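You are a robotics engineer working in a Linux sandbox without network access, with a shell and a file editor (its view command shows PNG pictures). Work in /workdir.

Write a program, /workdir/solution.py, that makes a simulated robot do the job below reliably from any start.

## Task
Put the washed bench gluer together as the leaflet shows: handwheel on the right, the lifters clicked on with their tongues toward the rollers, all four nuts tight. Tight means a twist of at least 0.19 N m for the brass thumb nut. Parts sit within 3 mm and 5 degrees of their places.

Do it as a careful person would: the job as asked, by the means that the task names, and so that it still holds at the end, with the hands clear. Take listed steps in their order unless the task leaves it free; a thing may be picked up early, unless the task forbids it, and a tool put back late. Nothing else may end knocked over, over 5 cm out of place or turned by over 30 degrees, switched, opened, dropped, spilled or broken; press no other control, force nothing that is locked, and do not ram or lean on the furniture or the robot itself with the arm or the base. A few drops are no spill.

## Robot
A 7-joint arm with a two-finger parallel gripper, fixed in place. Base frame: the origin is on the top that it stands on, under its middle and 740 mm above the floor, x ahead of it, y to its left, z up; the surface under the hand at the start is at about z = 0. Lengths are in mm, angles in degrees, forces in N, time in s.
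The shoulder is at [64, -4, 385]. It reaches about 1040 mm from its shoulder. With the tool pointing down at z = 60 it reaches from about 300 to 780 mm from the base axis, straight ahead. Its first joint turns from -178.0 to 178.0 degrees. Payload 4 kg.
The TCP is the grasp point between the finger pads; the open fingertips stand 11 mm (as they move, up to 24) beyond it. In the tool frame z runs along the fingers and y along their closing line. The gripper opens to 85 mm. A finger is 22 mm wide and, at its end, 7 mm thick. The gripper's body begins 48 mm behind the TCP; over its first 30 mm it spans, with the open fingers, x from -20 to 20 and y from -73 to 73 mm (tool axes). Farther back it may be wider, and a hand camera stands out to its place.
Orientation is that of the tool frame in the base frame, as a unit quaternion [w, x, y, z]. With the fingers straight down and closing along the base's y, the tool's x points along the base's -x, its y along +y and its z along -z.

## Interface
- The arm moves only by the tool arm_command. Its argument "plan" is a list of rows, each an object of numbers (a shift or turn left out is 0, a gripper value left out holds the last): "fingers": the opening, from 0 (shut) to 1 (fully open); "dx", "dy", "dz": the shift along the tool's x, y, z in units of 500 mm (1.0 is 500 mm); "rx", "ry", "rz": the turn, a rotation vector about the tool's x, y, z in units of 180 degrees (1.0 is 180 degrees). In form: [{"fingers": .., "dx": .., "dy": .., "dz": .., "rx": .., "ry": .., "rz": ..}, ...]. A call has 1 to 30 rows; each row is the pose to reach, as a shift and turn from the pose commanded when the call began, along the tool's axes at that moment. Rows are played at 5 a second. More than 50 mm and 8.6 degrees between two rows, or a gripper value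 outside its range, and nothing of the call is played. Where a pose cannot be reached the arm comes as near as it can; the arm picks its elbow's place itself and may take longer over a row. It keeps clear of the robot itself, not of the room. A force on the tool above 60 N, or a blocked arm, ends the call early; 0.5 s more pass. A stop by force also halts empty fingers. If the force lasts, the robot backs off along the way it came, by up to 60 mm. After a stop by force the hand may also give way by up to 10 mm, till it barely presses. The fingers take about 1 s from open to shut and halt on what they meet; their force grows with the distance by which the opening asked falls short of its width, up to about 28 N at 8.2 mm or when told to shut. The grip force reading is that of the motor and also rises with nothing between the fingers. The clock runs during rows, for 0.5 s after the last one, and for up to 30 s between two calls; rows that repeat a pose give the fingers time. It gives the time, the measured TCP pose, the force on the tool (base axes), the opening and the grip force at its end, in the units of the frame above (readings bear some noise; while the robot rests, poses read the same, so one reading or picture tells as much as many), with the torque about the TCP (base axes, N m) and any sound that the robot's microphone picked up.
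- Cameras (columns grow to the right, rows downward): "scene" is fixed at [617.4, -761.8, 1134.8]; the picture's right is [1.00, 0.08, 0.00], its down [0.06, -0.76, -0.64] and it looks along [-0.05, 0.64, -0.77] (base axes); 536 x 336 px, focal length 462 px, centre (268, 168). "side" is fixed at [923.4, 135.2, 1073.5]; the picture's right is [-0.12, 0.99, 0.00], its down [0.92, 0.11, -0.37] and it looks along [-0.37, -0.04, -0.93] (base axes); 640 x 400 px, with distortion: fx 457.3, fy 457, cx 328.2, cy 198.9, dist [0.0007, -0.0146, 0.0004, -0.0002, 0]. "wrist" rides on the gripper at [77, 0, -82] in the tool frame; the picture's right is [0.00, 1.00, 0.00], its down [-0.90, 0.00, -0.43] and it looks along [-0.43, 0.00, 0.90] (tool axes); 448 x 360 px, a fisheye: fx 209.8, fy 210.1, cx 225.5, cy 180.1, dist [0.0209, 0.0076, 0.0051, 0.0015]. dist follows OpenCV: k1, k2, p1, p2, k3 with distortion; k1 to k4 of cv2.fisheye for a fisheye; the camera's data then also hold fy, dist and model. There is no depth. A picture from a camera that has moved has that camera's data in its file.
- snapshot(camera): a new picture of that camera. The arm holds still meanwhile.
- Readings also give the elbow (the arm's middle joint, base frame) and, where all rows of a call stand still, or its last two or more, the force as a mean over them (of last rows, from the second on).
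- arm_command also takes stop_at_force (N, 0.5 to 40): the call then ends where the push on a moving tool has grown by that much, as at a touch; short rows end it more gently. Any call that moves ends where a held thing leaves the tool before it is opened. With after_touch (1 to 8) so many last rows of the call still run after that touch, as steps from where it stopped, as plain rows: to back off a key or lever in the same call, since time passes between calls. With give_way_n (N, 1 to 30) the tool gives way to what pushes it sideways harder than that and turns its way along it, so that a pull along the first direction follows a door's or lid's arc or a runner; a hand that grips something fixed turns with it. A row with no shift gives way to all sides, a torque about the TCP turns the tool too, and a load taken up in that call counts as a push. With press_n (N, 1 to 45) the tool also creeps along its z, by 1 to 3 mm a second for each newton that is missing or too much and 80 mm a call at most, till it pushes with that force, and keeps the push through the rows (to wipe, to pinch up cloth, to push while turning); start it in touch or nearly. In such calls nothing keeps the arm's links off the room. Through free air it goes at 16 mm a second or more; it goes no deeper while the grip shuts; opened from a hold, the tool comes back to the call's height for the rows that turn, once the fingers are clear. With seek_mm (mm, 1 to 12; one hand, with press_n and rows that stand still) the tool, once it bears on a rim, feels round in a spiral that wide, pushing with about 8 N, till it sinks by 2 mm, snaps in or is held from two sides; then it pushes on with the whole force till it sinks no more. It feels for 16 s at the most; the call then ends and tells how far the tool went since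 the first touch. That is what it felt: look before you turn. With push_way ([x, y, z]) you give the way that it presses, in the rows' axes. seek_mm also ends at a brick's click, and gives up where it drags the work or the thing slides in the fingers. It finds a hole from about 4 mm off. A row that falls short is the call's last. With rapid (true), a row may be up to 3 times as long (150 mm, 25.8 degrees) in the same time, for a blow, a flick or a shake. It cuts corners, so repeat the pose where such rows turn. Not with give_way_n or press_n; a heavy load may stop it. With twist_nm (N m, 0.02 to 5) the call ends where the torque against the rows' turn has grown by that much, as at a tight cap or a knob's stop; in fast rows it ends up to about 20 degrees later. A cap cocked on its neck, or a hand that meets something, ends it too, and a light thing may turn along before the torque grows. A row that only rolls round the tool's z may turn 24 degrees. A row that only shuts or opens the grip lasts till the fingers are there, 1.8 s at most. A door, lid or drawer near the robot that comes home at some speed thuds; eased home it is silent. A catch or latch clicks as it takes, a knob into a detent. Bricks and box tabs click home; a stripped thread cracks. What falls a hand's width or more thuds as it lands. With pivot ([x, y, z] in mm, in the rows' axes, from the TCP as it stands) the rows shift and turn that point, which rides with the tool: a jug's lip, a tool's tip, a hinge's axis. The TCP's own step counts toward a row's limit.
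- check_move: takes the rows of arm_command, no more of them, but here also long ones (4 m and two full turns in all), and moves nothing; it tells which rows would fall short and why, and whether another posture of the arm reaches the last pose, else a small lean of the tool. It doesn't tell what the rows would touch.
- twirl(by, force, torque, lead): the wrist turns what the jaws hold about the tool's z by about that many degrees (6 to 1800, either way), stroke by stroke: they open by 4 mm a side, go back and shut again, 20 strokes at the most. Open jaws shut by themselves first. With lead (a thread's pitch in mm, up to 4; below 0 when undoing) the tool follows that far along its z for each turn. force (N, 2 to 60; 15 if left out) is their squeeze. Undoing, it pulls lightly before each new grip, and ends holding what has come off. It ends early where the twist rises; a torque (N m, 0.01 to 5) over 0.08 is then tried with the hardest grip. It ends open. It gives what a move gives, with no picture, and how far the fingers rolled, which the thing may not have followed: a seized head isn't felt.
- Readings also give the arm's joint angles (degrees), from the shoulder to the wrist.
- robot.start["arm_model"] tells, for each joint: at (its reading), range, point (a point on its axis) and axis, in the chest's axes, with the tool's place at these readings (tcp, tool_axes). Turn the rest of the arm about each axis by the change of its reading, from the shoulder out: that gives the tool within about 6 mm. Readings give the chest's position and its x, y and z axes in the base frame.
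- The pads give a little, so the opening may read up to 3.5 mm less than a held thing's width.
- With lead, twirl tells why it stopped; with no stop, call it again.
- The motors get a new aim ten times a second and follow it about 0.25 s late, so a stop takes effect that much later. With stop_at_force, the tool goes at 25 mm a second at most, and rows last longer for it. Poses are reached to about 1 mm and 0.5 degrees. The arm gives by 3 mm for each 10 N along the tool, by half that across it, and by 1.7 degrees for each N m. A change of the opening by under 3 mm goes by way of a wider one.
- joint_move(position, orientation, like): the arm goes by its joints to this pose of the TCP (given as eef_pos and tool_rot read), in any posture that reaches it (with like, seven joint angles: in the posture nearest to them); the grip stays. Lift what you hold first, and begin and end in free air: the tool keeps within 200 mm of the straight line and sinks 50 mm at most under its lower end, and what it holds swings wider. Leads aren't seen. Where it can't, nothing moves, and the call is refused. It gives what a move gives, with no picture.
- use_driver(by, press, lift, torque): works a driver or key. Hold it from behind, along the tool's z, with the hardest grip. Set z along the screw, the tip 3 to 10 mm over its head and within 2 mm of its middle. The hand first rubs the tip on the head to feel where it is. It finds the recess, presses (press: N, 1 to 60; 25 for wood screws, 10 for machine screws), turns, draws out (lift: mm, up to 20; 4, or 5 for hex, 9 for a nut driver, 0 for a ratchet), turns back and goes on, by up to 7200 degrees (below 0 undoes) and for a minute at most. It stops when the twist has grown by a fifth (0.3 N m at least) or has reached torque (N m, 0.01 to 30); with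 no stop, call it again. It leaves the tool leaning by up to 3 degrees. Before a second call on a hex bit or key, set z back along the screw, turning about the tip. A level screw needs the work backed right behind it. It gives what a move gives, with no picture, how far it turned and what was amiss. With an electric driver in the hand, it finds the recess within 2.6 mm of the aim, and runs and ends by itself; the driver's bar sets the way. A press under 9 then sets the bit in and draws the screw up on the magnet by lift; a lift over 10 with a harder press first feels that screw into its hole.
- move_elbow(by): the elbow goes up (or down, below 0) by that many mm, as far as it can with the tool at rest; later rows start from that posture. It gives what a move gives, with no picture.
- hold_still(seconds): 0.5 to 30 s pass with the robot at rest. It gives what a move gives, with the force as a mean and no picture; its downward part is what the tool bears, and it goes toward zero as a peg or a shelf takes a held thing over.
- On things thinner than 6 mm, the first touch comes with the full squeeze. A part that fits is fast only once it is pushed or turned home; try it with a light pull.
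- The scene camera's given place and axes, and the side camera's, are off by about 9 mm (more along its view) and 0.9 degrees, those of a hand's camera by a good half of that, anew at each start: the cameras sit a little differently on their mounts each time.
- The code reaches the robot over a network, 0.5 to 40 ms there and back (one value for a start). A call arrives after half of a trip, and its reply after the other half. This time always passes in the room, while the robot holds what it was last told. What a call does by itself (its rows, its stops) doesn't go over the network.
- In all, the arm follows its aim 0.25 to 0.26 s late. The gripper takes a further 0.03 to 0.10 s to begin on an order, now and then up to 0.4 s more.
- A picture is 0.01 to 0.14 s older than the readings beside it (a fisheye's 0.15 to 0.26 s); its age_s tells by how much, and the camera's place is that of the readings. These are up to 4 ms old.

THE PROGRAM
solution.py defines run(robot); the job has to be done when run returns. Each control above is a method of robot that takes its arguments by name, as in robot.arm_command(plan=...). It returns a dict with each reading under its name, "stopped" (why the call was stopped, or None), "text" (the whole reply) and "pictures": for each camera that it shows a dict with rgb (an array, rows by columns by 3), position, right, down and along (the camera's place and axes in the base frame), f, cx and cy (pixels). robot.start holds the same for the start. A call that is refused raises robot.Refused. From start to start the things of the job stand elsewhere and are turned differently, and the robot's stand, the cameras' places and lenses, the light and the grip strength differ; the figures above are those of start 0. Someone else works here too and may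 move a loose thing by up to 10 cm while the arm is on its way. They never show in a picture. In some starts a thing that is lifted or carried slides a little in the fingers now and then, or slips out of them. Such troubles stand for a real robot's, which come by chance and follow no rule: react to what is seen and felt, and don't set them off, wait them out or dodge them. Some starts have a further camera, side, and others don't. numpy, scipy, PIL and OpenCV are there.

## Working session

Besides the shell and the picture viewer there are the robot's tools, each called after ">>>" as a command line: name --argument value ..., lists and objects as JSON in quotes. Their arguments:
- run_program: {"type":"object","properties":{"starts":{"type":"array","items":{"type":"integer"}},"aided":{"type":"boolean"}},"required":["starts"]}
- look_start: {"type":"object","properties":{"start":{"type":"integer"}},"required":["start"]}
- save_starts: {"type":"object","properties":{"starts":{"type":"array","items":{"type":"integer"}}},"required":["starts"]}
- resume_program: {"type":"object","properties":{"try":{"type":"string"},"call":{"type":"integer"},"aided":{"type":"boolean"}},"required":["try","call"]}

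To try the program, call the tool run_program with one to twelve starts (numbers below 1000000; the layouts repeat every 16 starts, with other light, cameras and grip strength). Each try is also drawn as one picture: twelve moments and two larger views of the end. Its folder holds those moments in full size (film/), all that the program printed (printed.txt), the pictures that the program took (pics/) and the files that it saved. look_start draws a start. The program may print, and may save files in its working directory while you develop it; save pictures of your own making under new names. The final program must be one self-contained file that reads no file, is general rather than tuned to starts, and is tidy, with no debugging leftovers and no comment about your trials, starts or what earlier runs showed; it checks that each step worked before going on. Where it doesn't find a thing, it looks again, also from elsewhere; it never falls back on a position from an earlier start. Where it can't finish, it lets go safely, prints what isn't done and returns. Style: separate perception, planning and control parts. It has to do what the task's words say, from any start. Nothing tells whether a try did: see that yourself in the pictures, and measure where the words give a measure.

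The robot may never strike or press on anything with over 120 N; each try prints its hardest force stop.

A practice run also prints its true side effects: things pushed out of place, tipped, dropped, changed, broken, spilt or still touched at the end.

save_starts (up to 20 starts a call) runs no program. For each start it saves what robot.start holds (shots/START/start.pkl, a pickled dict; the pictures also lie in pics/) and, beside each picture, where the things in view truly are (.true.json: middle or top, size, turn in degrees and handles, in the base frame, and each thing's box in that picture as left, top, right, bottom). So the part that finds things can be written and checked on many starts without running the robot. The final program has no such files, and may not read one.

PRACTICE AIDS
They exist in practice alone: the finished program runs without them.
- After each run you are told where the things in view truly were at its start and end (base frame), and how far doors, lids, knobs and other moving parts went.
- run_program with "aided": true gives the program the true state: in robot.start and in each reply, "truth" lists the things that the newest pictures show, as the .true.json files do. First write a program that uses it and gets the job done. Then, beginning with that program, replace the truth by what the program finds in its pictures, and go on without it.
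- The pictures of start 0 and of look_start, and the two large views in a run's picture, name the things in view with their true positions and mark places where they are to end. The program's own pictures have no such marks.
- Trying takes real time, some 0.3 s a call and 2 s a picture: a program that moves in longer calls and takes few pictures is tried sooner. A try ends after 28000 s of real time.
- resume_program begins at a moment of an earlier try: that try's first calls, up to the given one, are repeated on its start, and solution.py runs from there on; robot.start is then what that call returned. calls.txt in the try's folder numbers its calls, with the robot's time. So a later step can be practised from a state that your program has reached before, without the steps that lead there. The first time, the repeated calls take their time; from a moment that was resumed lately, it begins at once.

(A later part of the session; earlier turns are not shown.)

```bash
cd /workdir; cat src/d_percep.py src/e_find.py
```

```text
# ================================================================== perception

CAMERA_MOUNT = pose((77, 0, -82), turn_about(Y, -25.55) @ turn_about(Z, 90))


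def tones(rgb):
    """Each pixel's warmth, greenness and lightness, as logarithms: light and colour cast only shift them."""
    log = np.log(rgb + 6)
    return np.stack([log[..., 0] - log[..., 2], log[..., 1] - (log[..., 0] + log[..., 2]) / 2, log[..., 1]], -1)


def bench_tone(rgb):
    """The tones of the bench: the warmest of the common browns among these pixels."""
    found = tones(rgb.reshape(-1, 3))
    found = found[(np.abs(found[:, 1]) < 0.1) & (found[:, 2] > np.log(45))]
    counts, edges = np.histogram(found[:, 0], 70, (0.05, 0.75))
    counts = np.convolve(counts, np.hanning(11), "same")
    peaks = (counts >= np.roll(counts, 1)) & (counts >= np.roll(counts, -1)) & (counts >= 0.4 * counts.max())
    found = found[np.abs(found[:, 0] - edges[:-1][peaks][-1]) < 0.07]
    return np.r_[np.median(found[:, :2], 0), np.percentile(found[:, 2], 70)] if len(found) else np.array([0.3, 0, 4.9])


def paint_maps(rgb, bench):
    """How much each pixel looks like each paint, judged against the bench's tones."""
    warm, green, light = np.moveaxis(tones(cv2.GaussianBlur(rgb, (0, 0), 0.7)) - bench.astype(np.float32), -1, 0)
    blue = ramp(-warm, 0.5, 0.72) * ramp(green, 0.25, 0.15)
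    grey = ramp(-warm, 0.09, 0.18) * ramp(-warm, 0.8, 0.6) * ramp(np.abs(green), 0.18, 0.1)
    glint = ramp(rgb[..., :2].min(2), 225, 245)
    return {"blue": blue, "grey": grey, "steel": grey,
            "bench": ramp(np.abs(warm), 0.2, 0.1) * ramp(np.abs(green), 0.1, 0.05),
            "black": grey * (0.4 * ramp(light, 0.3, 0.0) + 0.6 * ramp(light, -0.3, -0.65)),
            "white": grey * ramp(light, -0.65, -0.3),
            "paper": grey * ramp(light, 0.05, 0.35),
            "brass": np.maximum(ramp(warm, 0.25, 0.45) * ramp(green, 0.02, 0.08), 0.6 * glint),
            "red": ramp(warm, 0.2, 0.4) * ramp(green, -0.08, -0.18),
            "wood": ramp(warm, 0.06, 0.16) * ramp(warm, 0.7, 0.5) * ramp(green, -0.08, -0.03)}


def sample(image, uv, how=cv2.INTER_LINEAR):
    uv = np.asarray(uv, np.float32)
    if uv.ndim == 2:
        return sample(image, uv[None], how)[0] if len(uv) else np.zeros((0,) + image.shape[2:])
    return cv2.remap(image, uv[..., 0], uv[..., 1], how)


class View:
    """A picture and its camera.  A picture from the hand also knows the tool's pose and opening."""

    def __init__(self, picture, opening=None, bench=None):
        self.rgb, self.bench = picture["rgb"].astype(np.float32), bench
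        u, _, vt = np.linalg.svd(np.array([picture[k] for k in ("right", "down", "along")]).T)
        self.given = pose(picture["position"], u @ vt)
        self.focus = np.array([picture["f"], picture.get("fy", picture["f"])])
        self.centre = np.array([picture["cx"], picture["cy"]])
        self.fisheye = picture.get("model") == "fisheye"
        self.dist = np.array(picture.get("dist", np.zeros(5)), float)
        self.opening = opening
        self.correct(np.eye(4), np.zeros(3), 7)

    def correct(self, mount, offset, margin=3):
        """Applies the mount's error (camera frame) and the readings' offset (base frame)."""
        self.pose = shifted(self.given, offset) @ mount
        self.eye = self.pose[:3, 3]
        self.tool = shifted(self.given, offset) @ inverse(CAMERA_MOUNT)
        self.clear = np.zeros(self.rgb.shape[:2], np.float32)
        self.clear[4:-4, 4:-4] = 1
        if self.fisheye:
            v, u = np.indices(self.clear.shape)
            self.clear[np.hypot(u - self.centre[0], v - self.centre[1]) > 1.07 * self.focus[0]] = 0
        if self.opening is not None:
            self.clear *= 1 - self.silhouette(hand_shape(self.opening).solids[:-2], self.tool, margin)

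    def paints(self):
        maps = paint_maps(self.rgb, bench_tone(self.rgb) if self.bench is None else self.bench)
        return {paint: (255 * m).astype(np.uint8) for paint, m in maps.items()}

    def paint_at(self, paint, uv):
        return sample(self.paints[paint], uv) / 255

    def slopes(self):
        """The products xx, xy and yy of the colours' relative slopes."""
        soft = cv2.GaussianBlur(self.rgb, (0, 0), 0.8)
        gx, gy = (cv2.Sobel(soft, -1, *d) / 8 / (soft.mean(2, keepdims=True) + 40) for d in ((1, 0), (0, 1)))
        return np.dstack([(gx * gx).mean(2), (gx * gy).mean(2), (gy * gy).mean(2)])

    def project(self, P, camera=None):
        camera = self.pose if camera is None else camera
        Q = (P - camera[:3, 3]) @ camera[:3, :3]
        k = self.dist
        if self.fisheye:
            r = np.hypot(Q[..., 0], Q[..., 1]) + 1e-9
            a = np.minimum(np.arctan2(r, Q[..., 2]), 1.45)
            scale = a * np.polyval([k[3], k[2], k[1], k[0], 1], a * a) / r
        else:
            depth = np.maximum(Q[..., 2], 1.0)
            scale = np.polyval([k[4], k[1], k[0], 1], np.minimum((Q[..., :2] ** 2).sum(-1) / depth ** 2, 1.0)) / depth
        return Q[..., :2] * scale[..., None] * self.focus + self.centre

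    def silhouette(self, solids, T, margin):
        mask = np.zeros(self.rgb.shape[:2], np.uint8)
        for solid in solids:
            uv = np.clip(self.project(apply(T, solid.wire)), -3000, 3000)
            cv2.fillConvexPoly(mask, cv2.convexHull(uv.round().astype(np.int32)), 1)
        return cv2.dilate(mask, np.ones((2 * margin + 1,) * 2, np.uint8))

    def sees(self, P, blockers=()):
        """Which points are in the picture and hidden neither by the hand nor by the given things."""
        seen = sample(self.clear, self.project(P)) > 0.99
        for thing in blockers:
            back = inverse(thing.T)
            eye, Q = apply(back, self.eye), apply(back, P)
            ray = unit(Q - eye)
            near = seen & (np.linalg.norm(eye - (ray @ eye)[:, None] * ray, axis=1) < thing.shape.radius + 1)
            if near.any():
                seen[near] = ~thing.shape.hides(eye, Q[near], -0.1)
        return seen


def visible_edges(shape, T, view, blockers):
    """The shape's edge points that the view shows, their directions, and a weight that is low where edges crowd."""
    eye = apply(inverse(T), view.eye)
    P, along = shape.edges(eye)
    keep = ~shape.hides(eye, P)
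    keep[keep] = view.sees(apply(T, P[keep]), blockers)
    P, along = P[keep], along[keep]
    uv = view.project(apply(T, P))
    step = view.project(apply(T, P + 0.1 * along)) - uv
    t = unit(step)
    weight = np.minimum(np.linalg.norm(step, axis=1) * 10 * shape.step / 2.5, 1.0)
    i, j = cKDTree(uv).query_pairs(3.5, output_type="ndarray").T
    across = np.abs((uv[i] - uv[j])[:, 0] * t[i, 1] - (uv[i] - uv[j])[:, 1] * t[i, 0])
    close = (across > 0.5) & (across < 2.2) & (np.abs((t[i] * t[j]).sum(1)) > 0.95)
    weight[np.union1d(i[close], j[close])] *= 0.2
    return P, along, weight


def measure_edges(view, W, along, reach):
    """Looks across each edge point for a step in colour: the picture's normal, the offset and the contrast."""
    uv = view.project(W)
    t = unit(view.project(W + 0.1 * along) - uv)
    n = np.c_[-t[:, 1], t[:, 0]]
    s = np.arange(-reach - 1.25, reach + 1.26, 0.25)
    lines = uv[:, None] + s[:, None] * n[:, None]
    profile = sum(sample(view.rgb, lines + k * t[:, None], cv2.INTER_CUBIC) for k in (-1, 0, 1)) / 3
    step, s = np.linalg.norm(profile[:, 6:] - profile[:, :-6], axis=2), s[3:-3]
    peak = (step[:, 1:-1] >= step[:, 2:]) & (step[:, 1:-1] > step[:, :-2])
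    merit = np.where(peak, np.sqrt(step[:, 1:-1]) * np.exp(-(s[1:-1] / reach) ** 2), 0)
    rows, i = np.arange(len(W)), merit.argmax(1) + 1
    a, b, c = step[rows, i - 1], step[rows, i], step[rows, i + 1]
    offset = s[i] + np.clip(0.125 * (a - c) / np.minimum(a - 2 * b + c, -1e-6), -0.2, 0.2)
    contrast = np.where(merit.max(1) > 0, b / (np.linalg.norm(profile[rows, i + 3], axis=1) + 60), 0)
    return n, offset, contrast


def slide_to_fit(shape, T, view, moves, blockers=()):
    """Of the poses that these moves (base frame) make of T, the one whose edges answer best to the picture."""
    P, along, weight = (a[::2] for a in visible_edges(shape, T, view, blockers))
    if len(P) < 5:
        return T
    poses = np.array(moves) @ T
    W = P @ poses[:, :3, :3].transpose(0, 2, 1) + poses[:, None, :3, 3]
    uv = view.project(W)
    tx, ty = np.moveaxis(unit(view.project(W + 0.1 * along @ poses[:, :3, :3].transpose(0, 2, 1)) - uv), -1, 0)
    xx, xy, yy = np.moveaxis(sample(view.slopes, uv), -1, 0)
    across = np.maximum(xx * ty * ty - 2 * xy * tx * ty + yy * tx * tx, 0)
    answer = ramp(np.sqrt(across) - np.sqrt(np.maximum(xx + yy - across, 0)), 0.005, 0.05) * sample(view.clear, uv)
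    return poses[(answer @ weight).argmax()]


def level_shifts(span, step):
    steps = np.arange(-span, span + step / 2, step)
    return [pose((x, y, 0)) for x in steps for y in steps]


def fit_pose(shape, T, views, slack, blockers=(), reaches=(4, 3, 2, 1.5), axes=np.eye(3), pivot=None):
    """Moves the shape till its edges lie on those in the pictures.

    slack: how far it may be off along (mm) and about (degrees) the given axes.
    """
    pivot = (shape.low + shape.high) / 2 if pivot is None else pivot
    prior, moved = 1 / np.maximum(np.r_[slack[:3], np.radians(slack[3:])], 1e-6) ** 2, np.zeros(6)
    for round_, reach in enumerate(reaches):
        if round_ % 2 == 0:
            edges = [visible_edges(shape, T, view, blockers) for view in views]
        centre, rows = apply(T, pivot), []
        for view, (P, along, weight) in zip(views, edges):
            if len(P) < 5:
                continue
            W = apply(T, P)
            n, offset, contrast = measure_edges(view, W, along @ T[:3, :3].T, reach)
            g = ((view.project(W + 0.01 * np.eye(3)[:, None]) - view.project(W)) * n).sum(2).T * 100
            rows.append(np.c_[g @ axes, np.cross(W - centre, g) @ axes, offset, weight * ramp(contrast, 0.03, 0.14)])
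        if not rows:
            break
        rows = np.vstack(rows)
        J, offset, weight, x = rows[:, :6], rows[:, 6], rows[:, 7], np.zeros(6)
        for i in range(5):
            w = weight / (1 + ((offset - J @ x) / (reach * (0.25 if i else 1.0))) ** 2)
            x = np.linalg.solve(J.T @ (J * w[:, None]) + np.diag(prior), J.T @ (w * offset) - prior * moved)
        moved += x
        T = pose(centre + axes @ x[:3], turn(axes @ x[3:])) @ pose(-centre) @ T
    return T


def evidence(shape, T, views, blockers=()):
    """The share of the shape's visible edges that the pictures show, the share of its skin in the right paint,
    and the share of it that the best view shows at all."""
    found = total = painted = skin = shown = 0.0
    for view in views:
        P, along, weight = visible_edges(shape, T, view, blockers)
        if len(P) < 5:
            continue
        play = np.clip(0.8 * view.focus[0] / np.linalg.norm(view.eye - apply(T, P.mean(0))), 1.0, 1.6)
        _, offset, contrast = measure_edges(view, apply(T, P), along @ T[:3, :3].T, 2.0 * play)
        found += (weight * ramp(contrast, 0.04, 0.1) * ramp(np.abs(offset) / play, 1.3, 0.6)).sum()
        total += weight.sum()
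        eye = apply(inverse(T), view.eye)
        facing = (unit(eye - shape.skin) * shape.skin_normals).sum(1)
        front = np.flatnonzero(facing > 0.15)
        front = front[~shape.hides(eye, shape.skin[front])]
        seen = front[view.sees(apply(T, shape.skin[front]), blockers)]
        shown = max(shown, facing[seen].sum() / (facing[front].sum() + 1e-9))
        area = facing / ((shape.skin - eye) ** 2).sum(1)
        for paint in set(shape.paint[seen]):
            i = seen[shape.paint[seen] == paint]
            painted += area[i] @ view.paint_at(paint, view.project(apply(T, shape.skin[i])))
            skin += area[i].sum()
    return found / (total + 3.0), painted / (skin + 1e-12), shown


def bench_around(thing, views, blockers):
    """The share of bare bench in a band around a thing's footprint, as far as the pictures show that band."""
    corners = apply(thing.T, thing.shape.corners)[:, :2]
    x, y = np.meshgrid(*[np.arange(a - 10, b + 10, 3.0) for a, b in zip(corners.min(0), corners.max(0))])
    outside = (np.c_[x.ravel(), y.ravel(), np.ones(x.size)] @ ConvexHull(corners).equations.T).max(1)
    band = np.c_[x.ravel(), y.ravel(), np.zeros(x.size)][(outside > 4) & (outside < 10)]
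    bare = seen = 0.1 * len(band)
    for view in views:
        shown = band[view.sees(band, [thing] + [t for t in blockers if t.kind is not LEAFLET])]
        bare, seen = bare + view.paint_at("bench", view.project(shown)).sum(), seen + len(shown)
    return bare / seen


class Chart:
    """A patch of the bench seen from straight above: the views' paints, laid on level planes and averaged."""

    def __init__(self, views, origin, half, cell, blockers=()):
        self.views, self.origin, self.cell, self.layers = views, origin, cell, {}
        self.grid = np.stack(np.meshgrid(*[np.arange(-h, h + cell / 2, cell) for h in half]), -1)
        self.clear = [(v.clear * np.prod([1 - v.silhouette(b.shape.solids, b.T, 0) for b in blockers], 0))
                      .astype(np.float32) for v in views]

    def layer(self, paint, z):
        if (paint, z) not in self.layers:
            P = apply(self.origin, np.dstack([self.grid, np.full(self.grid.shape[:2], z)]))
            total, weight = 0.0, 1e-3
            for view, clear in zip(self.views, self.clear):
                uv, off = view.project(P), view.eye - P
                span = np.linalg.norm(off, axis=-1)
                w = sample(clear, uv) * (view.focus[0] / span) ** 2 * (off[..., 2] / span) ** 2
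                total, weight = total + w * view.paint_at(paint, uv), weight + w
            self.layers[paint, z] = (total / weight).astype(np.float32)
        return self.layers[paint, z]

    def answers(self, paint, P, weights, yaws):
        """How a stencil (points with weights) answers to a paint, for each yaw and each cell."""
        r = int(np.linalg.norm(P[:, :2], axis=1).max() / self.cell) + 1
        answers = np.zeros((len(yaws), *self.grid.shape[:2]), np.float32)
        for (answer, yaw), z in itertools.product(zip(answers, yaws), np.unique(P[:, 2])):
            kernel, on = np.zeros((2 * r + 1,) * 2, np.float32), P[:, 2] == z
            i, j = ((P[on] @ turn_about(Z, yaw).T)[:, 1::-1] / self.cell).round().astype(int).T + r
            np.add.at(kernel, (i, j), weights[on])
            answer += cv2.filter2D(self.layer(paint, z), -1, kernel, borderType=cv2.BORDER_CONSTANT)
        return answers

    def peaks(self, answers, yaws, count, apart, least, merit=1.0):
        """The level poses at which the answers peak, ranked by answer times merit."""
        best, ranked = answers.max(0), (answers * merit).max(0)
        size = 2 * int(apart / self.cell) + 1
        highest = cv2.dilate(best, cv2.getStructuringElement(cv2.MORPH_ELLIPSE, (size, size)))
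        cells = sorted(zip(*np.nonzero((best == highest) & (best > least))), key=lambda cell: -ranked[cell])
        return [self.origin @ flat_pose(*self.grid[i, j], 0, yaws[answers[:, i, j].argmax()]) for i, j in cells[:count]]


def outline_stencil(kind, lie, cell, rim):
    """Points with positive weight over the thing's footprint and with negative weight just around it."""
    painted = Shape([s for s in kind.shape.solids if s.paint == kind.paint], step=8.0)
    corners = apply(lie, painted.corners)
    low, high = corners.min(0), corners.max(0)
    step = 0.7 * cell
    x, y = np.meshgrid(*[np.arange(low[i] - rim - step / 2, high[i] + rim + step, step) for i in (0, 1)])
    P = np.c_[x.ravel(), y.ravel(), np.full(x.size, round(0.4 * low[2] + 0.6 * min(high[2], 40)))]
    back = inverse(lie)
    inside = painted.hides(apply(back, 1e5 * Z), apply(back, P - 100 * Z), 0.0)
    gap = cv2.distanceTransform((~inside).reshape(x.shape).astype(np.uint8), cv2.DIST_L2, 3).ravel() * step
    around = (gap > cell) & (gap <= rim + cell)
    weights = inside / inside.sum() - 0.8 * around / around.sum()
    return P[weights != 0], weights[weights != 0]


def leaflet_stencil():
    def sheet(xs, zs):
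        return np.array([(x, -96 + z * 151 / 265, z) for x in xs for z in zs])
    heights = (25.0, 90.0, 170.0, 240.0)
    on = sheet(np.linspace(-200, 200, 21), heights)
    off = np.vstack([sheet((-250, -235, 235, 250), heights), sheet(np.linspace(-200, 200, 9), (290.0,)),
                     [(x, -115, 0) for x in np.linspace(-200, 200, 9)]])
    return np.vstack([on, off]), np.r_[np.full(len(on), 1 / len(on)), np.full(len(off), -0.8 / len(off))]


def guess_frames(views, centre, half):
    """The two likeliest rough poses of the frame; each may be turned by half a turn."""
    chart, yaws = Chart(views, flat_pose(*centre[:2]), (half, half), 6.0), np.arange(0, 180, 4.0)
    return chart.peaks(chart.answers("grey", *outline_stencil(FRAME, np.eye(4), 6.0, 40.0), yaws), yaws, 2, 120, 0.25)


def sight_frame(view, T):
    """The frame near T as one view shows it, while the camera's mounting is not yet known well."""
    tries = []
    for rise in (0, -8, 8):
        U = slide_to_fit(FRAME.shape, shifted(T, rise * Z), view, level_shifts(22, 2.0))
        U = fit_pose(FRAME.shape, U, [view], (10, 10, 10, 2, 2, 4), reaches=(5, 4, 3, 2, 1.5, 1.5))
        tries.append(Thing(FRAME, U, evidence(FRAME.shape, U, [view])[0], view))
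        if tries[-1].score > 0.72:
            break
    return max(tries, key=lambda t: t.score)


def find_frame(view, centre):
    """The frame anywhere around centre, or None."""
    tries = [sight_frame(view, guess @ flat_pose(0, -8, 0, yaw) @ pose(8 * Y))
             for guess in guess_frames([view], centre, 330) for yaw in (0, 180)]
    return max((t for t in tries if t.score > 0.55), key=lambda t: t.score, default=None)


def solve_mount(sightings, offset):
    """The hand camera's mounting error and the frame's level pose that explain all sightings of the frame."""
    P = FRAME.shape.points[::len(FRAME.shape.points) // 40]
    marks = []
    for sighting in sightings:
        view, W = sighting.view, apply(sighting.T, P)
        seen = view.sees(W)
        marks.append((view, P[seen], view.project(W[seen])))

    def unpack(x):
        return pose(x[:3], turn(np.radians(x[3:6]))), flat_pose(*x[6:])

    def misfit(x):
        mount, T = unpack(x)
        off = [(v.project(apply(T, Q), shifted(v.given, offset) @ mount) - uv).ravel() for v, Q, uv in marks]
        return np.concatenate(off + [x[:3] / 15, x[3:6] / 1.5, x[8:9] / 0.15])

    T = sightings[0].T
    return unpack(least_squares(misfit, np.r_[np.zeros(6), T[:2, 3], 0, yaw_of(T)], loss="soft_l1", f_scale=0.5).x)


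def find_leaflet(views, frame):
    """The leaflet's stand behind the frame, or None."""
    chart, yaws = Chart(views, frame.T @ pose(300 * Y), (560, 340), 10.0), np.arange(-44, 45, 4.0)
    tries = []
    for T in chart.peaks(chart.answers("paper", *leaflet_stencil(), yaws), yaws, 3, 50, 0.1):
        T = fit_pose(LEAFLET.shape, T, views, (20, 20, 0, 0, 0, 6), [frame], reaches=(8, 6, 4, 3, 2, 2))
        tries.append(Thing(LEAFLET, T, evidence(LEAFLET.shape, T, views, [frame])[0]))
    return max(tries, key=lambda t: t.score, default=None)


def bench_tone_around(view, frame):
    P = apply(frame.T, [(x, y, 0) for x in range(-250, 251, 6) for y in range(-160, 131, 6)])
    return bench_tone(sample(view.rgb, view.project(P[view.sees(P, [frame])])))


def best_views(views, point, blockers, count):
    """The views that show a point largest, from directions that differ."""
    merit = {v: v.focus[0] / np.linalg.norm(v.eye - point) * unit(v.eye - point)[2]
             for v in views if v.sees(point[None], blockers)[0]}
    chosen = []
    while merit and len(chosen) < count:
        chosen.append(max(merit, key=merit.get))
        seen_from = unit(chosen[-1].eye - point)
        merit = {v: m * (0.6 + 0.4 * ramp(degrees_apart(unit(v.eye - point), seen_from), 0, 30))
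                 for v, m in merit.items() if v is not chosen[-1]}
    return chosen


def judge(kind, T, views, blockers, expected=False):
    """How well the pictures bear out a thing at T, from 0 to 1.

    Sheen can wash out a paint, so clear edges will do, the more so where the thing is expected.
    """
    edges, paint, shown = evidence(kind.shape, T, views, blockers)
    return edges * max(ramp(paint, 0.05, 0.55), ramp(edges + 0.17 * expected, 0.62, 0.86)) * ramp(shown, 0.1, 0.35)


def fit_thing(kind, starts, views, blockers, expected=False):
    """The thing that fits the views best near one of these poses; it keeps its height and lean if that will do."""
    def fits(poses, slack):
        poses = [fit_pose(kind.shape, T, views, slack, blockers, (4, 3, 2.5, 2, 1.5, 1.5), pivot=kind.middle)
                 for T in poses]
        return sorted((Thing(kind, T, judge(kind, T, views, blockers, expected)) for T in poses), key=lambda t: -t.score)

    def slid(T):
        middle = apply(T, kind.middle)
        moves = [shift @ pose(middle, turn_about(Z, yaw)) @ pose(-middle)
                 for shift in level_shifts(12, 2.0) for yaw in ((0,) if kind.spin is Z else (-6, 0, 6))]
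        return slide_to_fit(kind.shape, T, views[0], moves, blockers)

    level, free = (6, 6, 0.3, 0.2, 0.2, 8), (6, 6, 6, 6, 6, 8)
    tries = fits(starts, level)
    if 0.2 < tries[0].score < 0.78:
        tries = sorted(tries + fits([slid(t.T) for t in tries[:2]], level), key=lambda t: -t.score)
    if 0.15 < tries[0].score < 0.78:
        freed = fits([t.T for t in tries[:3]], free)[0]
        lowest = apply(freed.T, kind.shape.corners)[:, 2].min()
        borne = lowest < 4 or any(gap(kind.shape, freed.T, t, 4.0) < 3 for t in blockers)
        if freed.score > tries[0].score + 0.08 and lowest > -2.5 and borne:
            return freed
    return tries[0]


def detail(thing):
    """How many edge points a thing shows from above: of two fits that are borne out alike, the richer is the truer."""
    eye = apply(inverse(thing.T), thing.middle + (60, 40, 250))
    return np.sum(~thing.shape.hides(eye, thing.shape.points))


@functools.lru_cache(maxsize=None)
def stencil_for(kind, lie, cell):
    return outline_stencil(kind, kind.lies[lie], cell, 7.0)


def candidates(kind, chart, blockers, lie, wanted):
    """Things of a kind that the chart and its views may show in one way of lying, till enough are found."""
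    length = np.ptp(kind.shape.corners[:, :2], axis=0).max()
    turns = (0,) if lie == 0 and kind.turns_alike else (0, 180)
    steps = 1 if kind.spin is Z and lie == 0 else int(np.clip(length / 5, 12, 30))
    yaws = np.arange(steps * len(turns)) * 180 / steps
    P, weights = stencil_for(kind, lie, chart.cell)
    bench = chart.answers("bench", P, np.minimum(weights, 0) / np.minimum(weights, 0).sum(), yaws)
    found = []
    for place in chart.peaks(chart.answers(kind.paint, P, weights, yaws), yaws, 20, 0.35 * length, 0.13, ramp(bench, -0.1, 0.65)):
        starts = [Thing(kind, place @ flat_pose(0, 0, z - kind.heights[0], yaw) @ kind.lies[lie])
                  for yaw in turns for z in (kind.heights if lie == 0 else kind.heights[:1])]
        views = best_views(chart.views, apply(place, kind.shape.high[2] * Z), blockers, 3)
        if views and not all(overlaps(t, blockers + [t for t in found if t.score > 0.7]) for t in starts):
            found.append(fit_thing(kind, [t.T for t in starts], views, blockers))
            found[-1].score *= ramp(bench_around(found[-1], views, blockers), 0.25, 0.6)
        if len(found) > wanted + 4 or sum(t.score > 0.7 for t in found) >= wanted:
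            break
    return found


def fit_held(kind, in_hand, pads, view, blockers):
    """A held thing as a view shows it, given its last pose in the tool frame and the pads' middle there.

    The pads leave it few ways to move, so a freer fit is taken only where it explains the picture clearly better.
    """
    def fit(start, slack, price):
        U = fit_pose(kind.shape, start, [view], slack, blockers, (5, 4, 3, 2, 1.5, 1.5), axes, pivot)
        deeper = ramp((pads - apply(inverse(view.tool) @ U, pivot))[2], 1.5, 4.0)
        found = Thing(kind, U, judge(kind, U, [view], blockers, True) - price - 0.12 * deeper)
        log("   fit", found.score + price, apply(inverse(view.tool) @ U, pivot) - pads, np.degrees(rotvec_of(axes.T @ U[:3, :3] @ T[:3, :3].T @ axes))[1])
        return found

    T, axes, pivot = view.tool @ in_hand, view.tool[:3, :3], apply(inverse(in_hand), pads)
    fits = [Thing(kind, T, judge(kind, T, [view], blockers, True) - 0.03),
            fit(T, (2, 0, 0, 0, 0, 0), 0.0), fit(T, (4, 0, 4, 0, 6, 0), 0.08)]
    if max(t.score for t in fits) < 0.55:
        at = view.tool @ pose(pads)
        slides = [at @ pose((x, 0, z), turn_about(Y, tilt)) @ inverse(at)
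                  for x in np.arange(-12, 12.1, 1.5) for z in range(-3, 13, 3) for tilt in range(-28, 29, 4)]
        fits.append(fit(slide_to_fit(kind.shape, T, view, slides, blockers), (4, 0, 4, 0, 6, 0), 0.12))
    return max(fits, key=lambda t: t.score)


def fit_seated(kind, goal, views, blockers, rises=(0,)):
    """A part in its guides as the views show it: it may stand too high or be tipped, but hardly sit off to a side."""
    poses = [fit_pose(kind.shape, shifted(goal, rise * Z), views, (0.4, 0.4, 4, 2, 2, 0.4), blockers, (4, 3, 2, 1.5, 1.5))
             for rise in rises]
    return max((Thing(kind, T, judge(kind, T, views, blockers, True)) for T in poses), key=lambda t: t.score)


def highest_rise(thing, goal):
    """How far the thing's highest-standing end is above where it would be at the goal."""
    ends = np.array([(x, y, 0) for x in (thing.shape.low[0], thing.shape.high[0]) for y in (thing.shape.low[1], thing.shape.high[1])])
    ends = ends * (1, thing.kind.spin is not X, 1)
    return (apply(thing.T, ends) - apply(goal, ends))[:, 2].max()
```

```bash
cd /workdir; cat src/e_search.py src/f_scene.py src/g_plan.py
```

```text
def changes(before, after, place):
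    """How much each pixel of a view differs from an earlier view from nearly the same spot; shade counts less."""
    marks = place + 50.0 * np.array(list(itertools.product((-1, 1), repeat=3)))
    warp = np.linalg.lstsq(np.c_[after.project(marks), np.ones(8)], before.project(marks), rcond=None)[0].T
    aligned = cv2.warpAffine(before.rgb, warp, after.clear.shape[::-1], flags=cv2.INTER_LINEAR | cv2.WARP_INVERSE_MAP)
    old, new = (tones(cv2.GaussianBlur(rgb, (0, 0), 0.8)) for rgb in (aligned, after.rgb))
    new -= np.median((new - old)[after.clear > 0], 0)
    near = np.ones((3, 3), np.uint8)
    more, less = (new - cv2.dilate(old, near)) / (0.12, 0.08, 0.2), (cv2.erode(old, near) - new) / (0.12, 0.08, 0.4)
    return ramp(np.maximum(more, less).max(2), 0.3, 0.9)


def paint_votes(kind, view, known, changed=None):
    """How much each pixel speaks for (up to 0.6) or against (down to -0.4) a thing not yet known being seen there."""
    paint = view.paints[kind.paint] / 255
    if changed is not None:
        return (changed * (0.25 + 0.75 * paint) - 0.4).astype(np.float32)
    greys = {"grey", "steel", "white", "black", "paper"}
    alike = greys if kind.paint in greys else {kind.paint}
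    explained = sum(view.silhouette([s for s in t.shape.solids if s.paint in alike], t.T, 1) for t in known) > 0
    return np.where(explained & (paint > 0.4), 0.15 * (paint - 0.4), paint - 0.4).astype(np.float32)


class Volume:
    """A block of space in cells: each one's distance from the known things, and each view's vote on it."""

    def __init__(self, views, votes, low, high, cell, known):
        self.views, self.low, self.cell = views, np.asarray(low, float), cell
        self.points = np.stack(np.meshgrid(*[np.arange(a, b + cell, cell) for a, b in zip(low, high)], indexing="ij"), -1)
        self.size = self.points.shape[:3]
        chunks = np.array_split(self.points.reshape(-1, 3), self.points.size // 12000 + 1)
        self.free = np.concatenate([np.min([P[:, 2]] + [t.shape.clearance(apply(inverse(t.T), P)) for t in known], 0)
                                    for P in chunks])
        self.votes = np.vstack([np.transpose([v.sees(P, known) * sample(m, v.project(P)) for v, m in zip(views, votes)])
                                for P in chunks]).astype(np.float32)

    def best_place(self, size):
        """The middle of the cube of this size with the most votes, and their mean."""
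        total = (self.votes.sum(1) * (self.free > 0)).reshape(self.size)
        total = gaussian_filter(total, 0.25 * size / self.cell, mode="constant")
        return self.points[np.unravel_index(total.argmax(), self.size)], total.max()

    def merit(self, P, N, R, middles):
        """How well surface points with normals, turned by each R about each middle, fit the votes and rest on something."""
        W = P @ R.transpose(0, 2, 1) + middles[:, None]
        cells = np.rint((W - self.low) / self.cell).astype(np.int32)
        index = np.ravel_multi_index(np.moveaxis(cells, -1, 0), self.size, mode="clip")
        outside = ((cells < 0) | (cells >= self.size)).any(2)
        toward = unit(np.array([v.eye for v in self.views]) - middles[:, None]) @ R
        facing = np.maximum(N @ toward.transpose(0, 2, 1), 0)
        free = self.free[index]
        return (4 * (facing * self.votes[index]).mean((1, 2)) - outside.mean(1)
                - 2 * ramp(-free, 0.5 * self.cell, 2 * self.cell).mean(1) - 0.2 * ramp(free.min(1), self.cell, 4 * self.cell))


def likely_poses(kind, volume, place, count):
    """Unlike poses near a place that suit a volume's votes, found by climbing from many random ones."""
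    rng, shape = np.random.default_rng(0), kind.shape
    pick = rng.permutation(np.flatnonzero(shape.paint == kind.paint))[:110]
    P, N = shape.skin[pick] - kind.middle, shape.skin_normals[pick]
    extent = np.linalg.norm(P, axis=1).max()
    R = Rotation.from_quat(rng.normal(size=(2400, 4))).as_matrix()
    middles = place + rng.normal(size=(2400, 3)) * 0.25 * extent
    merits = volume.merit(P, N, R, middles)
    for step, keep in ((0.25, 1200), (0.17, 600), (0.11, 300), (0.07, 300), (0.04, 300)):
        for _ in range(8):
            turned = Rotation.from_rotvec(step * rng.normal(size=middles.shape)).as_matrix() @ R
            moved = middles + 0.5 * step * extent * rng.normal(size=middles.shape)
            tried = volume.merit(P, N, turned, moved)
            better = tried > merits
            R[better], middles[better], merits[better] = turned[better], moved[better], tried[better]
        best = np.argsort(-merits)[:keep]
        R, middles, merits = R[best], middles[best], merits[best]
    poses = []
    for T in (pose(middle, turned) @ pose(-kind.middle) for middle, turned in zip(middles, R)):
        if len(poses) < count and not any(alike_poses(kind, T, other) for other in poses):
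            poses.append(T)
    return poses


def alike_poses(kind, A, B):
    """Whether two poses put a thing in nearly the same room."""
    marks = kind.shape.corners if kind.spin is None else np.outer((-12, 12), kind.spin) + kind.middle
    return any(np.linalg.norm(apply(A @ twin, marks) - apply(B, marks), axis=1).max() < 5.0 for twin in kind.twins)


def fit_anyhow(kind, place, views, votes, known):
    """The thing near a place that fits the views best, however it may lie on or against the known things."""
    half = np.linalg.norm(kind.shape.high - kind.shape.low) * 0.6 + 12
    low, high = place - half, place + half
    low[2], high[2] = max(low[2], -6), min(high[2], 170)
    near = [t for t in known if t.shape.clearance(apply(inverse(t.T), [place]))[0] < half + 80]
    volume = Volume(views, votes, low, high, max(half / 24, 2.0), near)

    def fit(T, reaches):
        T = fit_pose(kind.shape, T, views, (5, 5, 5, 12, 12, 12), near, reaches, pivot=kind.middle)
        room = min([apply(T, kind.shape.corners)[:, 2].min()] + [gap(kind.shape, T, t, 10.0) for t in near])
        return Thing(kind, T, judge(kind, T, views, near, True) * ramp(room, -7, -2) * ramp(room, 12, 4))

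    tries = sorted((fit(T, (5, 4, 3, 2)) for T in likely_poses(kind, volume, place, 30)), key=lambda t: -t.score)
    return max((fit(t.T, (4, 3, 2.5, 2, 1.5, 1.5)) for t in tries[:6]), key=lambda t: t.score)


class Scene:
    """What is known of the bench: fixed things, fitted parts, loose things, and doubtful sightings."""

    CERTAIN, SURE, DOUBTFUL = 0.7, 0.55, 0.3
    SEARCH_ORDER = (TABLE, GLUE_ROLLER, FEED_ROLLER, TROUGH, ROLLER_REST, TABLE_REST, BLOCK, LIFTER, NUT, STRAP)

    def __init__(self):
        self.frame, self.bare = None, []
        self.fixed = [Thing(STAND, np.eye(4)), Thing(POST, flat_pose(-70, 175))]
        self.fitted, self.loose, self.hints = [], [], []

    def things(self, *without):
        return [t for t in self.fixed + self.fitted + self.loose if t not in without]

    def missing(self, kind, trust=SURE):
        return kind.count - sum(t.kind is kind and t.trust >= trust for t in self.loose + self.fitted)

    def review(self, view):
        """Refits the loose things that a view shows from close by, and forgets those that are gone."""
        for thing in [t for t in self.loose if np.linalg.norm(view.eye - t.middle) < 290]:
            others, kind = self.things(thing), thing.kind
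            if evidence(kind.shape, thing.T, [view], others)[2] > 0.45:
                about = pose(thing.middle, turn_about(Z, 180)) @ pose(-thing.middle)
                found = fit_thing(kind, [thing.T] + [about @ thing.T] * (not kind.turns_alike), [view], others, True)
                if found.score > min(0.5, 0.8 * thing.score):
                    thing.T, thing.score, thing.view = found.T, found.score, view
                elif found.score < self.DOUBTFUL:
                    self.loose.remove(thing)

    def discover(self, views, origin, half, fallen=False):
        """Looks in a patch of the bench for the things that are missing or not certain."""
        chart = Chart(views, origin, half, 2.5, self.fixed + self.fitted)
        for kind in self.SEARCH_ORDER:
            missing = self.missing(kind, self.CERTAIN)
            if missing > 0:
                found = [thing for lie in range(kind.distinct_lies if fallen else 1)
                         for thing in candidates(kind, chart, self.things(), lie, missing)]
                for thing in sorted(found, key=lambda t: -t.score * detail(t) ** 0.3):
                    if thing.score > self.DOUBTFUL and not overlaps(thing, self.things()):
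                        self.add(thing)

    def add(self, thing):
        """Notes a sighting: as a loose thing, or as a hint if it is doubtful or all of its kind are certain already."""
        wanted = thing.score > self.SURE and (thing.score > self.CERTAIN or self.missing(thing.kind, self.CERTAIN) > 0)
        (self.loose if wanted else self.hints).append(thing)

    def map_bare_bench(self, views):
        """Notes spots of bare bench, each with the distance to the nearest thing or edge."""
        chart = Chart(views, self.frame.T, (600, 300), 5.0, self.fixed)
        bare = cv2.medianBlur((chart.layer("bench", 0) > 0.5).astype(np.uint8), 3)
        room = cv2.distanceTransform(np.pad(bare, 1), cv2.DIST_L2, 5)[1:-1, 1:-1] * chart.cell
        spots = np.dstack([chart.grid, np.zeros(room.shape)])[::3, ::3].reshape(-1, 3)
        self.bare = [(p, r) for p, r in zip(apply(chart.origin, spots), room[::3, ::3].ravel()) if r > 25]


# ==================================================================== planning

class Trouble(Exception):
    """A step did not go as it should."""


class Reach:
    """What the arm reaches with its elbow up.

    A tool pose has six coordinates here, in which straight lines keep the joints in range: the wrist's bearing
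    and radius about the first joint, the TCP's height, the tool's lean (two) and its roll.
    """

    DOWN = np.diag([1.0, -1.0, -1.0])
    NEAREST, FARTHEST = 258.0, 722.0
    MOST_SWING, LEAST_BEND, MOST_BEND, MOST_ROLL = 85.0, 16.0, 108.0, 163.0
    LINK_RADII = np.r_[np.full(5, 80.0), np.linspace(80, 58, 8)]

    def __init__(self, start):
        model = start["arm_model"]
        points = np.array(model["point"] + [model["tcp"]]) + start["chest position"]
        self.shoulder = np.r_[points[0, :2], points[1, 2]]
        self.upper, self.fore, self.hand = np.linalg.norm(np.diff(points[1::2], axis=0), axis=1)
        self.points, self.axes, self.angles = points, np.array(model["axis"]), np.radians(model["at"])

    def wrist(self, T):
        return T[:3, 3] - self.hand * T[:3, 2]

    def coordinates(self, T):
        off = self.wrist(T) - self.shoulder
        bearing = np.arctan2(off[1], off[0])
        R = turn(-bearing * Z) @ T[:3, :3]
        lean = unit([R[1, 2], -R[0, 2], 0]) * np.arccos(np.clip(-R[2, 2], -1, 1))
        x = turn(-lean) @ R[:, 0]
        return np.array([bearing, np.hypot(off[0], off[1]), T[2, 3], lean[0], lean[1], np.arctan2(x[1], x[0])])

    def pose_at(self, coordinates):
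        """The pose with these coordinates, drawn in or pushed out to where the wrist can be."""
        bearing, radius, height, lean_x, lean_y, roll = coordinates
        R = turn(bearing * Z) @ turn((lean_x, lean_y, 0)) @ turn(roll * Z) @ self.DOWN
        rise = height - self.hand * R[2, 2] - self.shoulder[2]
        radius = np.clip(radius, *np.sqrt(np.maximum(np.square([self.NEAREST - 4, self.FARTHEST + 3]) - rise ** 2, 0)))
        return pose(self.shoulder + (radius * np.cos(bearing), radius * np.sin(bearing), rise) + self.hand * R[:, 2], R)

    def elbow(self, T):
        off = self.wrist(T) - self.shoulder
        span = np.linalg.norm(off)
        along = (self.upper ** 2 - self.fore ** 2 + span ** 2) / (2 * span)
        up = unit(Z - off * off[2] / span ** 2)
        return self.shoulder + along * off / span + np.sqrt(max(self.upper ** 2 - along ** 2, 0)) * up

    def joints(self, T):
        """Roughly the joint angles at T."""
        bearing, *_, roll = np.degrees(self.coordinates(T))
        elbow, outward = self.elbow(T), turn_about(Z, bearing)
        upper, fore = (np.degrees(np.arctan2(d @ outward[:, 0], d[2])) for d in (elbow - self.shoulder, self.wrist(T) - elbow))
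        R = (outward @ turn_about(Y, fore)).T @ T[:3, :3]
        swing, bend, twist = np.degrees([np.arctan2(R[1, 2], R[0, 2]), np.arccos(np.clip(R[2, 2], -1, 1)), np.arctan2(R[2, 1], -R[2, 0])])
        return np.array([bearing, upper, 0, (fore - upper) % 360, -swing, bend, roll + (-twist - roll) % 360 - 180])

    def strain(self, T):
        """A cost that grows toward the arm's limits and toward a straight wrist, and is infinite beyond them."""
        span = np.linalg.norm(self.wrist(T) - self.shoulder)
        if not self.NEAREST <= span <= self.FARTHEST:
            return np.inf
        bearing, _, _, _, swing, bend, roll = np.abs(self.joints(T))
        if bearing > 150 or swing > self.MOST_SWING or not self.LEAST_BEND < bend < self.MOST_BEND or roll > self.MOST_ROLL:
            return np.inf
        return (3 * ramp(self.MOST_ROLL - roll, 35, 0) + 3 * ramp(bend - self.LEAST_BEND, 10, 0) + ramp(self.MOST_SWING - swing, 35, 0)
                + 2 * ramp(self.FARTHEST - span, 25, 0) + 2 * ramp(span - self.NEAREST, 32, 0))

    def links(self, T, elbow=None):
        """Points along the upper arm and the forearm."""
        elbow = self.elbow(T) if elbow is None else elbow
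        return np.vstack([np.linspace(self.shoulder, elbow, 8)[3:], np.linspace(elbow, self.wrist(T), 8)])

    def chain(self, angles):
        """A point on each joint's axis followed by the TCP, and the axes, at these joint angles."""
        points, axes = self.points.copy(), self.axes.copy()
        for i, angle in enumerate(angles - self.angles):
            R = turn(axes[i] * angle)
            points[i:], axes[i:] = points[i] + (points[i:] - points[i]) @ R.T, axes[i:] @ R.T
        return points, axes

    def drifting_elbows(self, joints, path):
        """Where the elbow will be along a path: the arm takes the least joint motion, so a roll swings it aside."""
        angles = np.radians(joints)
        points, axes = self.chain(angles)
        for A, B in zip(path, path[1:]):
            jacobian = np.c_[np.cross(axes, points[-1] - points[:-1]), axes].T
            angles = angles + np.linalg.pinv(jacobian) @ np.r_[B[:3, 3] - A[:3, 3], rotvec_of(B[:3, :3] @ A[:3, :3].T)]
            points, axes = self.chain(angles)
            yield points[3]


class Space:
    """The free room among some things on the bench, for the hand and what it carries."""

    WALL_BEHIND_FRAME = 460.0

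    def __init__(self, reach, things, level):
        self.reach, self.things, self.level = reach, things, level
        self.tall = [t for t in things if t.kind in (LEAFLET, POST)]
        self.frames = [inverse(t.T) for t in things if t.kind is FRAME]

    def wall_gaps(self, P):
        return self.WALL_BEHIND_FRAME - apply(self.frames[0], P)[:, 1] if self.frames else np.full(len(P), 1e3)

    def room(self, shape, T, horizon):
        corners = apply(T, shape.corners)
        least = min(horizon, corners[:, 2].min() - self.level, self.wall_gaps(corners).min())
        return min([least] + [gap(shape, T, thing, horizon) for thing in self.things])

    def link_gaps(self, T, elbow=None):
        """The gaps between the arm's links and each of the wall and the tall things."""
        links = self.reach.links(T, elbow)
        gaps = [self.wall_gaps(links)] + [t.shape.clearance(apply(inverse(t.T), links)) for t in self.tall]
        return (np.array(gaps) - self.reach.LINK_RADII).min(1)

    def arm_room(self, T, opening, horizon, load=None):
        """The least gap around the hand, the arm, and a load given as (shape, pose in the tool frame)."""
        least = min(self.room(hand_shape(opening), T, horizon), self.link_gaps(T).min())
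        return least if load is None else min(least, self.room(load[0], T @ load[1], horizon))

    def stretch(self, joints, path):
        """How many steps of a path can be gone before the drifting elbow must be brought back over the arm."""
        for i, (T, elbow) in enumerate(zip(path[1:], self.reach.drifting_elbows(joints, path))):
            most_off, margin = (170.0, 45.0) if i >= 3 else (np.inf, 12.0)
            if (np.linalg.norm(elbow - self.reach.elbow(T)) > most_off
                    or (self.link_gaps(T, elbow) < np.minimum(margin, self.link_gaps(T) - 12)).any()):
                return i
        return len(path) - 1

    def leg(self, a, b):
        steps = np.abs(b - a) / (25 / max(a[1], b[1]), 25, 25, 0.08, 0.08, 0.12)
        return [self.reach.pose_at(s) for s in np.linspace(a, b, int(np.linalg.norm(steps)) + 2)[1:]]

    def route(self, A, B, opening, load=None, last_joint=0.0):
        """Poses that lead from A to B: up, across at the lowest free height, and down.  None if there is no way."""
        a, b = self.reach.coordinates(A), self.reach.coordinates(B)
        a[5] += 2 * np.pi * round((np.radians(last_joint) - a[5]) / (2 * np.pi))
        rooms = [self.arm_room(T, opening, 30.0, load) - 2.0 for T in (A, B)]
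        if distance(A, B) < 25 and angle_between(A, B) < 10 and abs(a[5] - b[5]) < 1:
            return [B]
        for margin in (22.0, 10.0, 3.0):
            for height in np.arange(min(a[2], b[2]), max(a[2], b[2], 420) + 30, 30):
                over_a, over_b = (np.r_[s[:2], max(s[2], height), s[3:]] for s in (a, b))
                legs = (self.leg(a, over_a), self.leg(over_a, over_b), self.leg(over_b, b))
                needs = (min(margin, rooms[0]), margin, min(margin, rooms[1]))
                if all(self.arm_room(T, opening, margin, load) >= needs[i] for i in (1, 0, 2) for T in legs[i]):
                    return sum(legs, [])[:-1] + [B]
        return None

    def viewpoints(self, target, span, now, wish=None):
        """Tool poses from which the hand camera looks at target, the handiest first.

        wish: the tool's lean toward the robot and its roll; without one, upright and rolled as it is now.
        """
        off, firm = target - self.reach.shoulder, 3 if wish else 1
        wish = wish or (0, np.degrees(self.reach.coordinates(now)[5]))
        options = []
        for lean, roll, far in itertools.product((0, -12, 12, -25, 25, -40), range(-150, 151, 25), (1.0, 1.25, 1.6)):
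            R = (turn(np.arctan2(off[1], off[0]) * Z) @ turn_about(Y, lean) @ turn_about(Z, roll)
                 @ self.reach.DOWN @ CAMERA_MOUNT[:3, :3])
            T = pose(target - far * span * R[:, 2], R) @ inverse(CAMERA_MOUNT)
            cost = (self.reach.strain(T) + firm * (0.15 * abs(lean - wish[0]) + abs(np.radians(roll - wish[1])))
                    + 25 * (far - 1) + 0.25 * max(degrees_apart(R[:, 2], -Z) - 30, 0))
            if np.isfinite(cost):
                options.append((cost, T))
        for _, T in sorted(options, key=lambda option: option[0]):
            eye = apply(T, CAMERA_MOUNT[:3, 3])
            hidden = any(t.shape.hides(apply(inverse(t.T), eye), apply(inverse(t.T), [target]))[0] for t in self.tall)
            if not hidden and self.arm_room(T, 85, 30.0) >= 27.0:
                yield T
```

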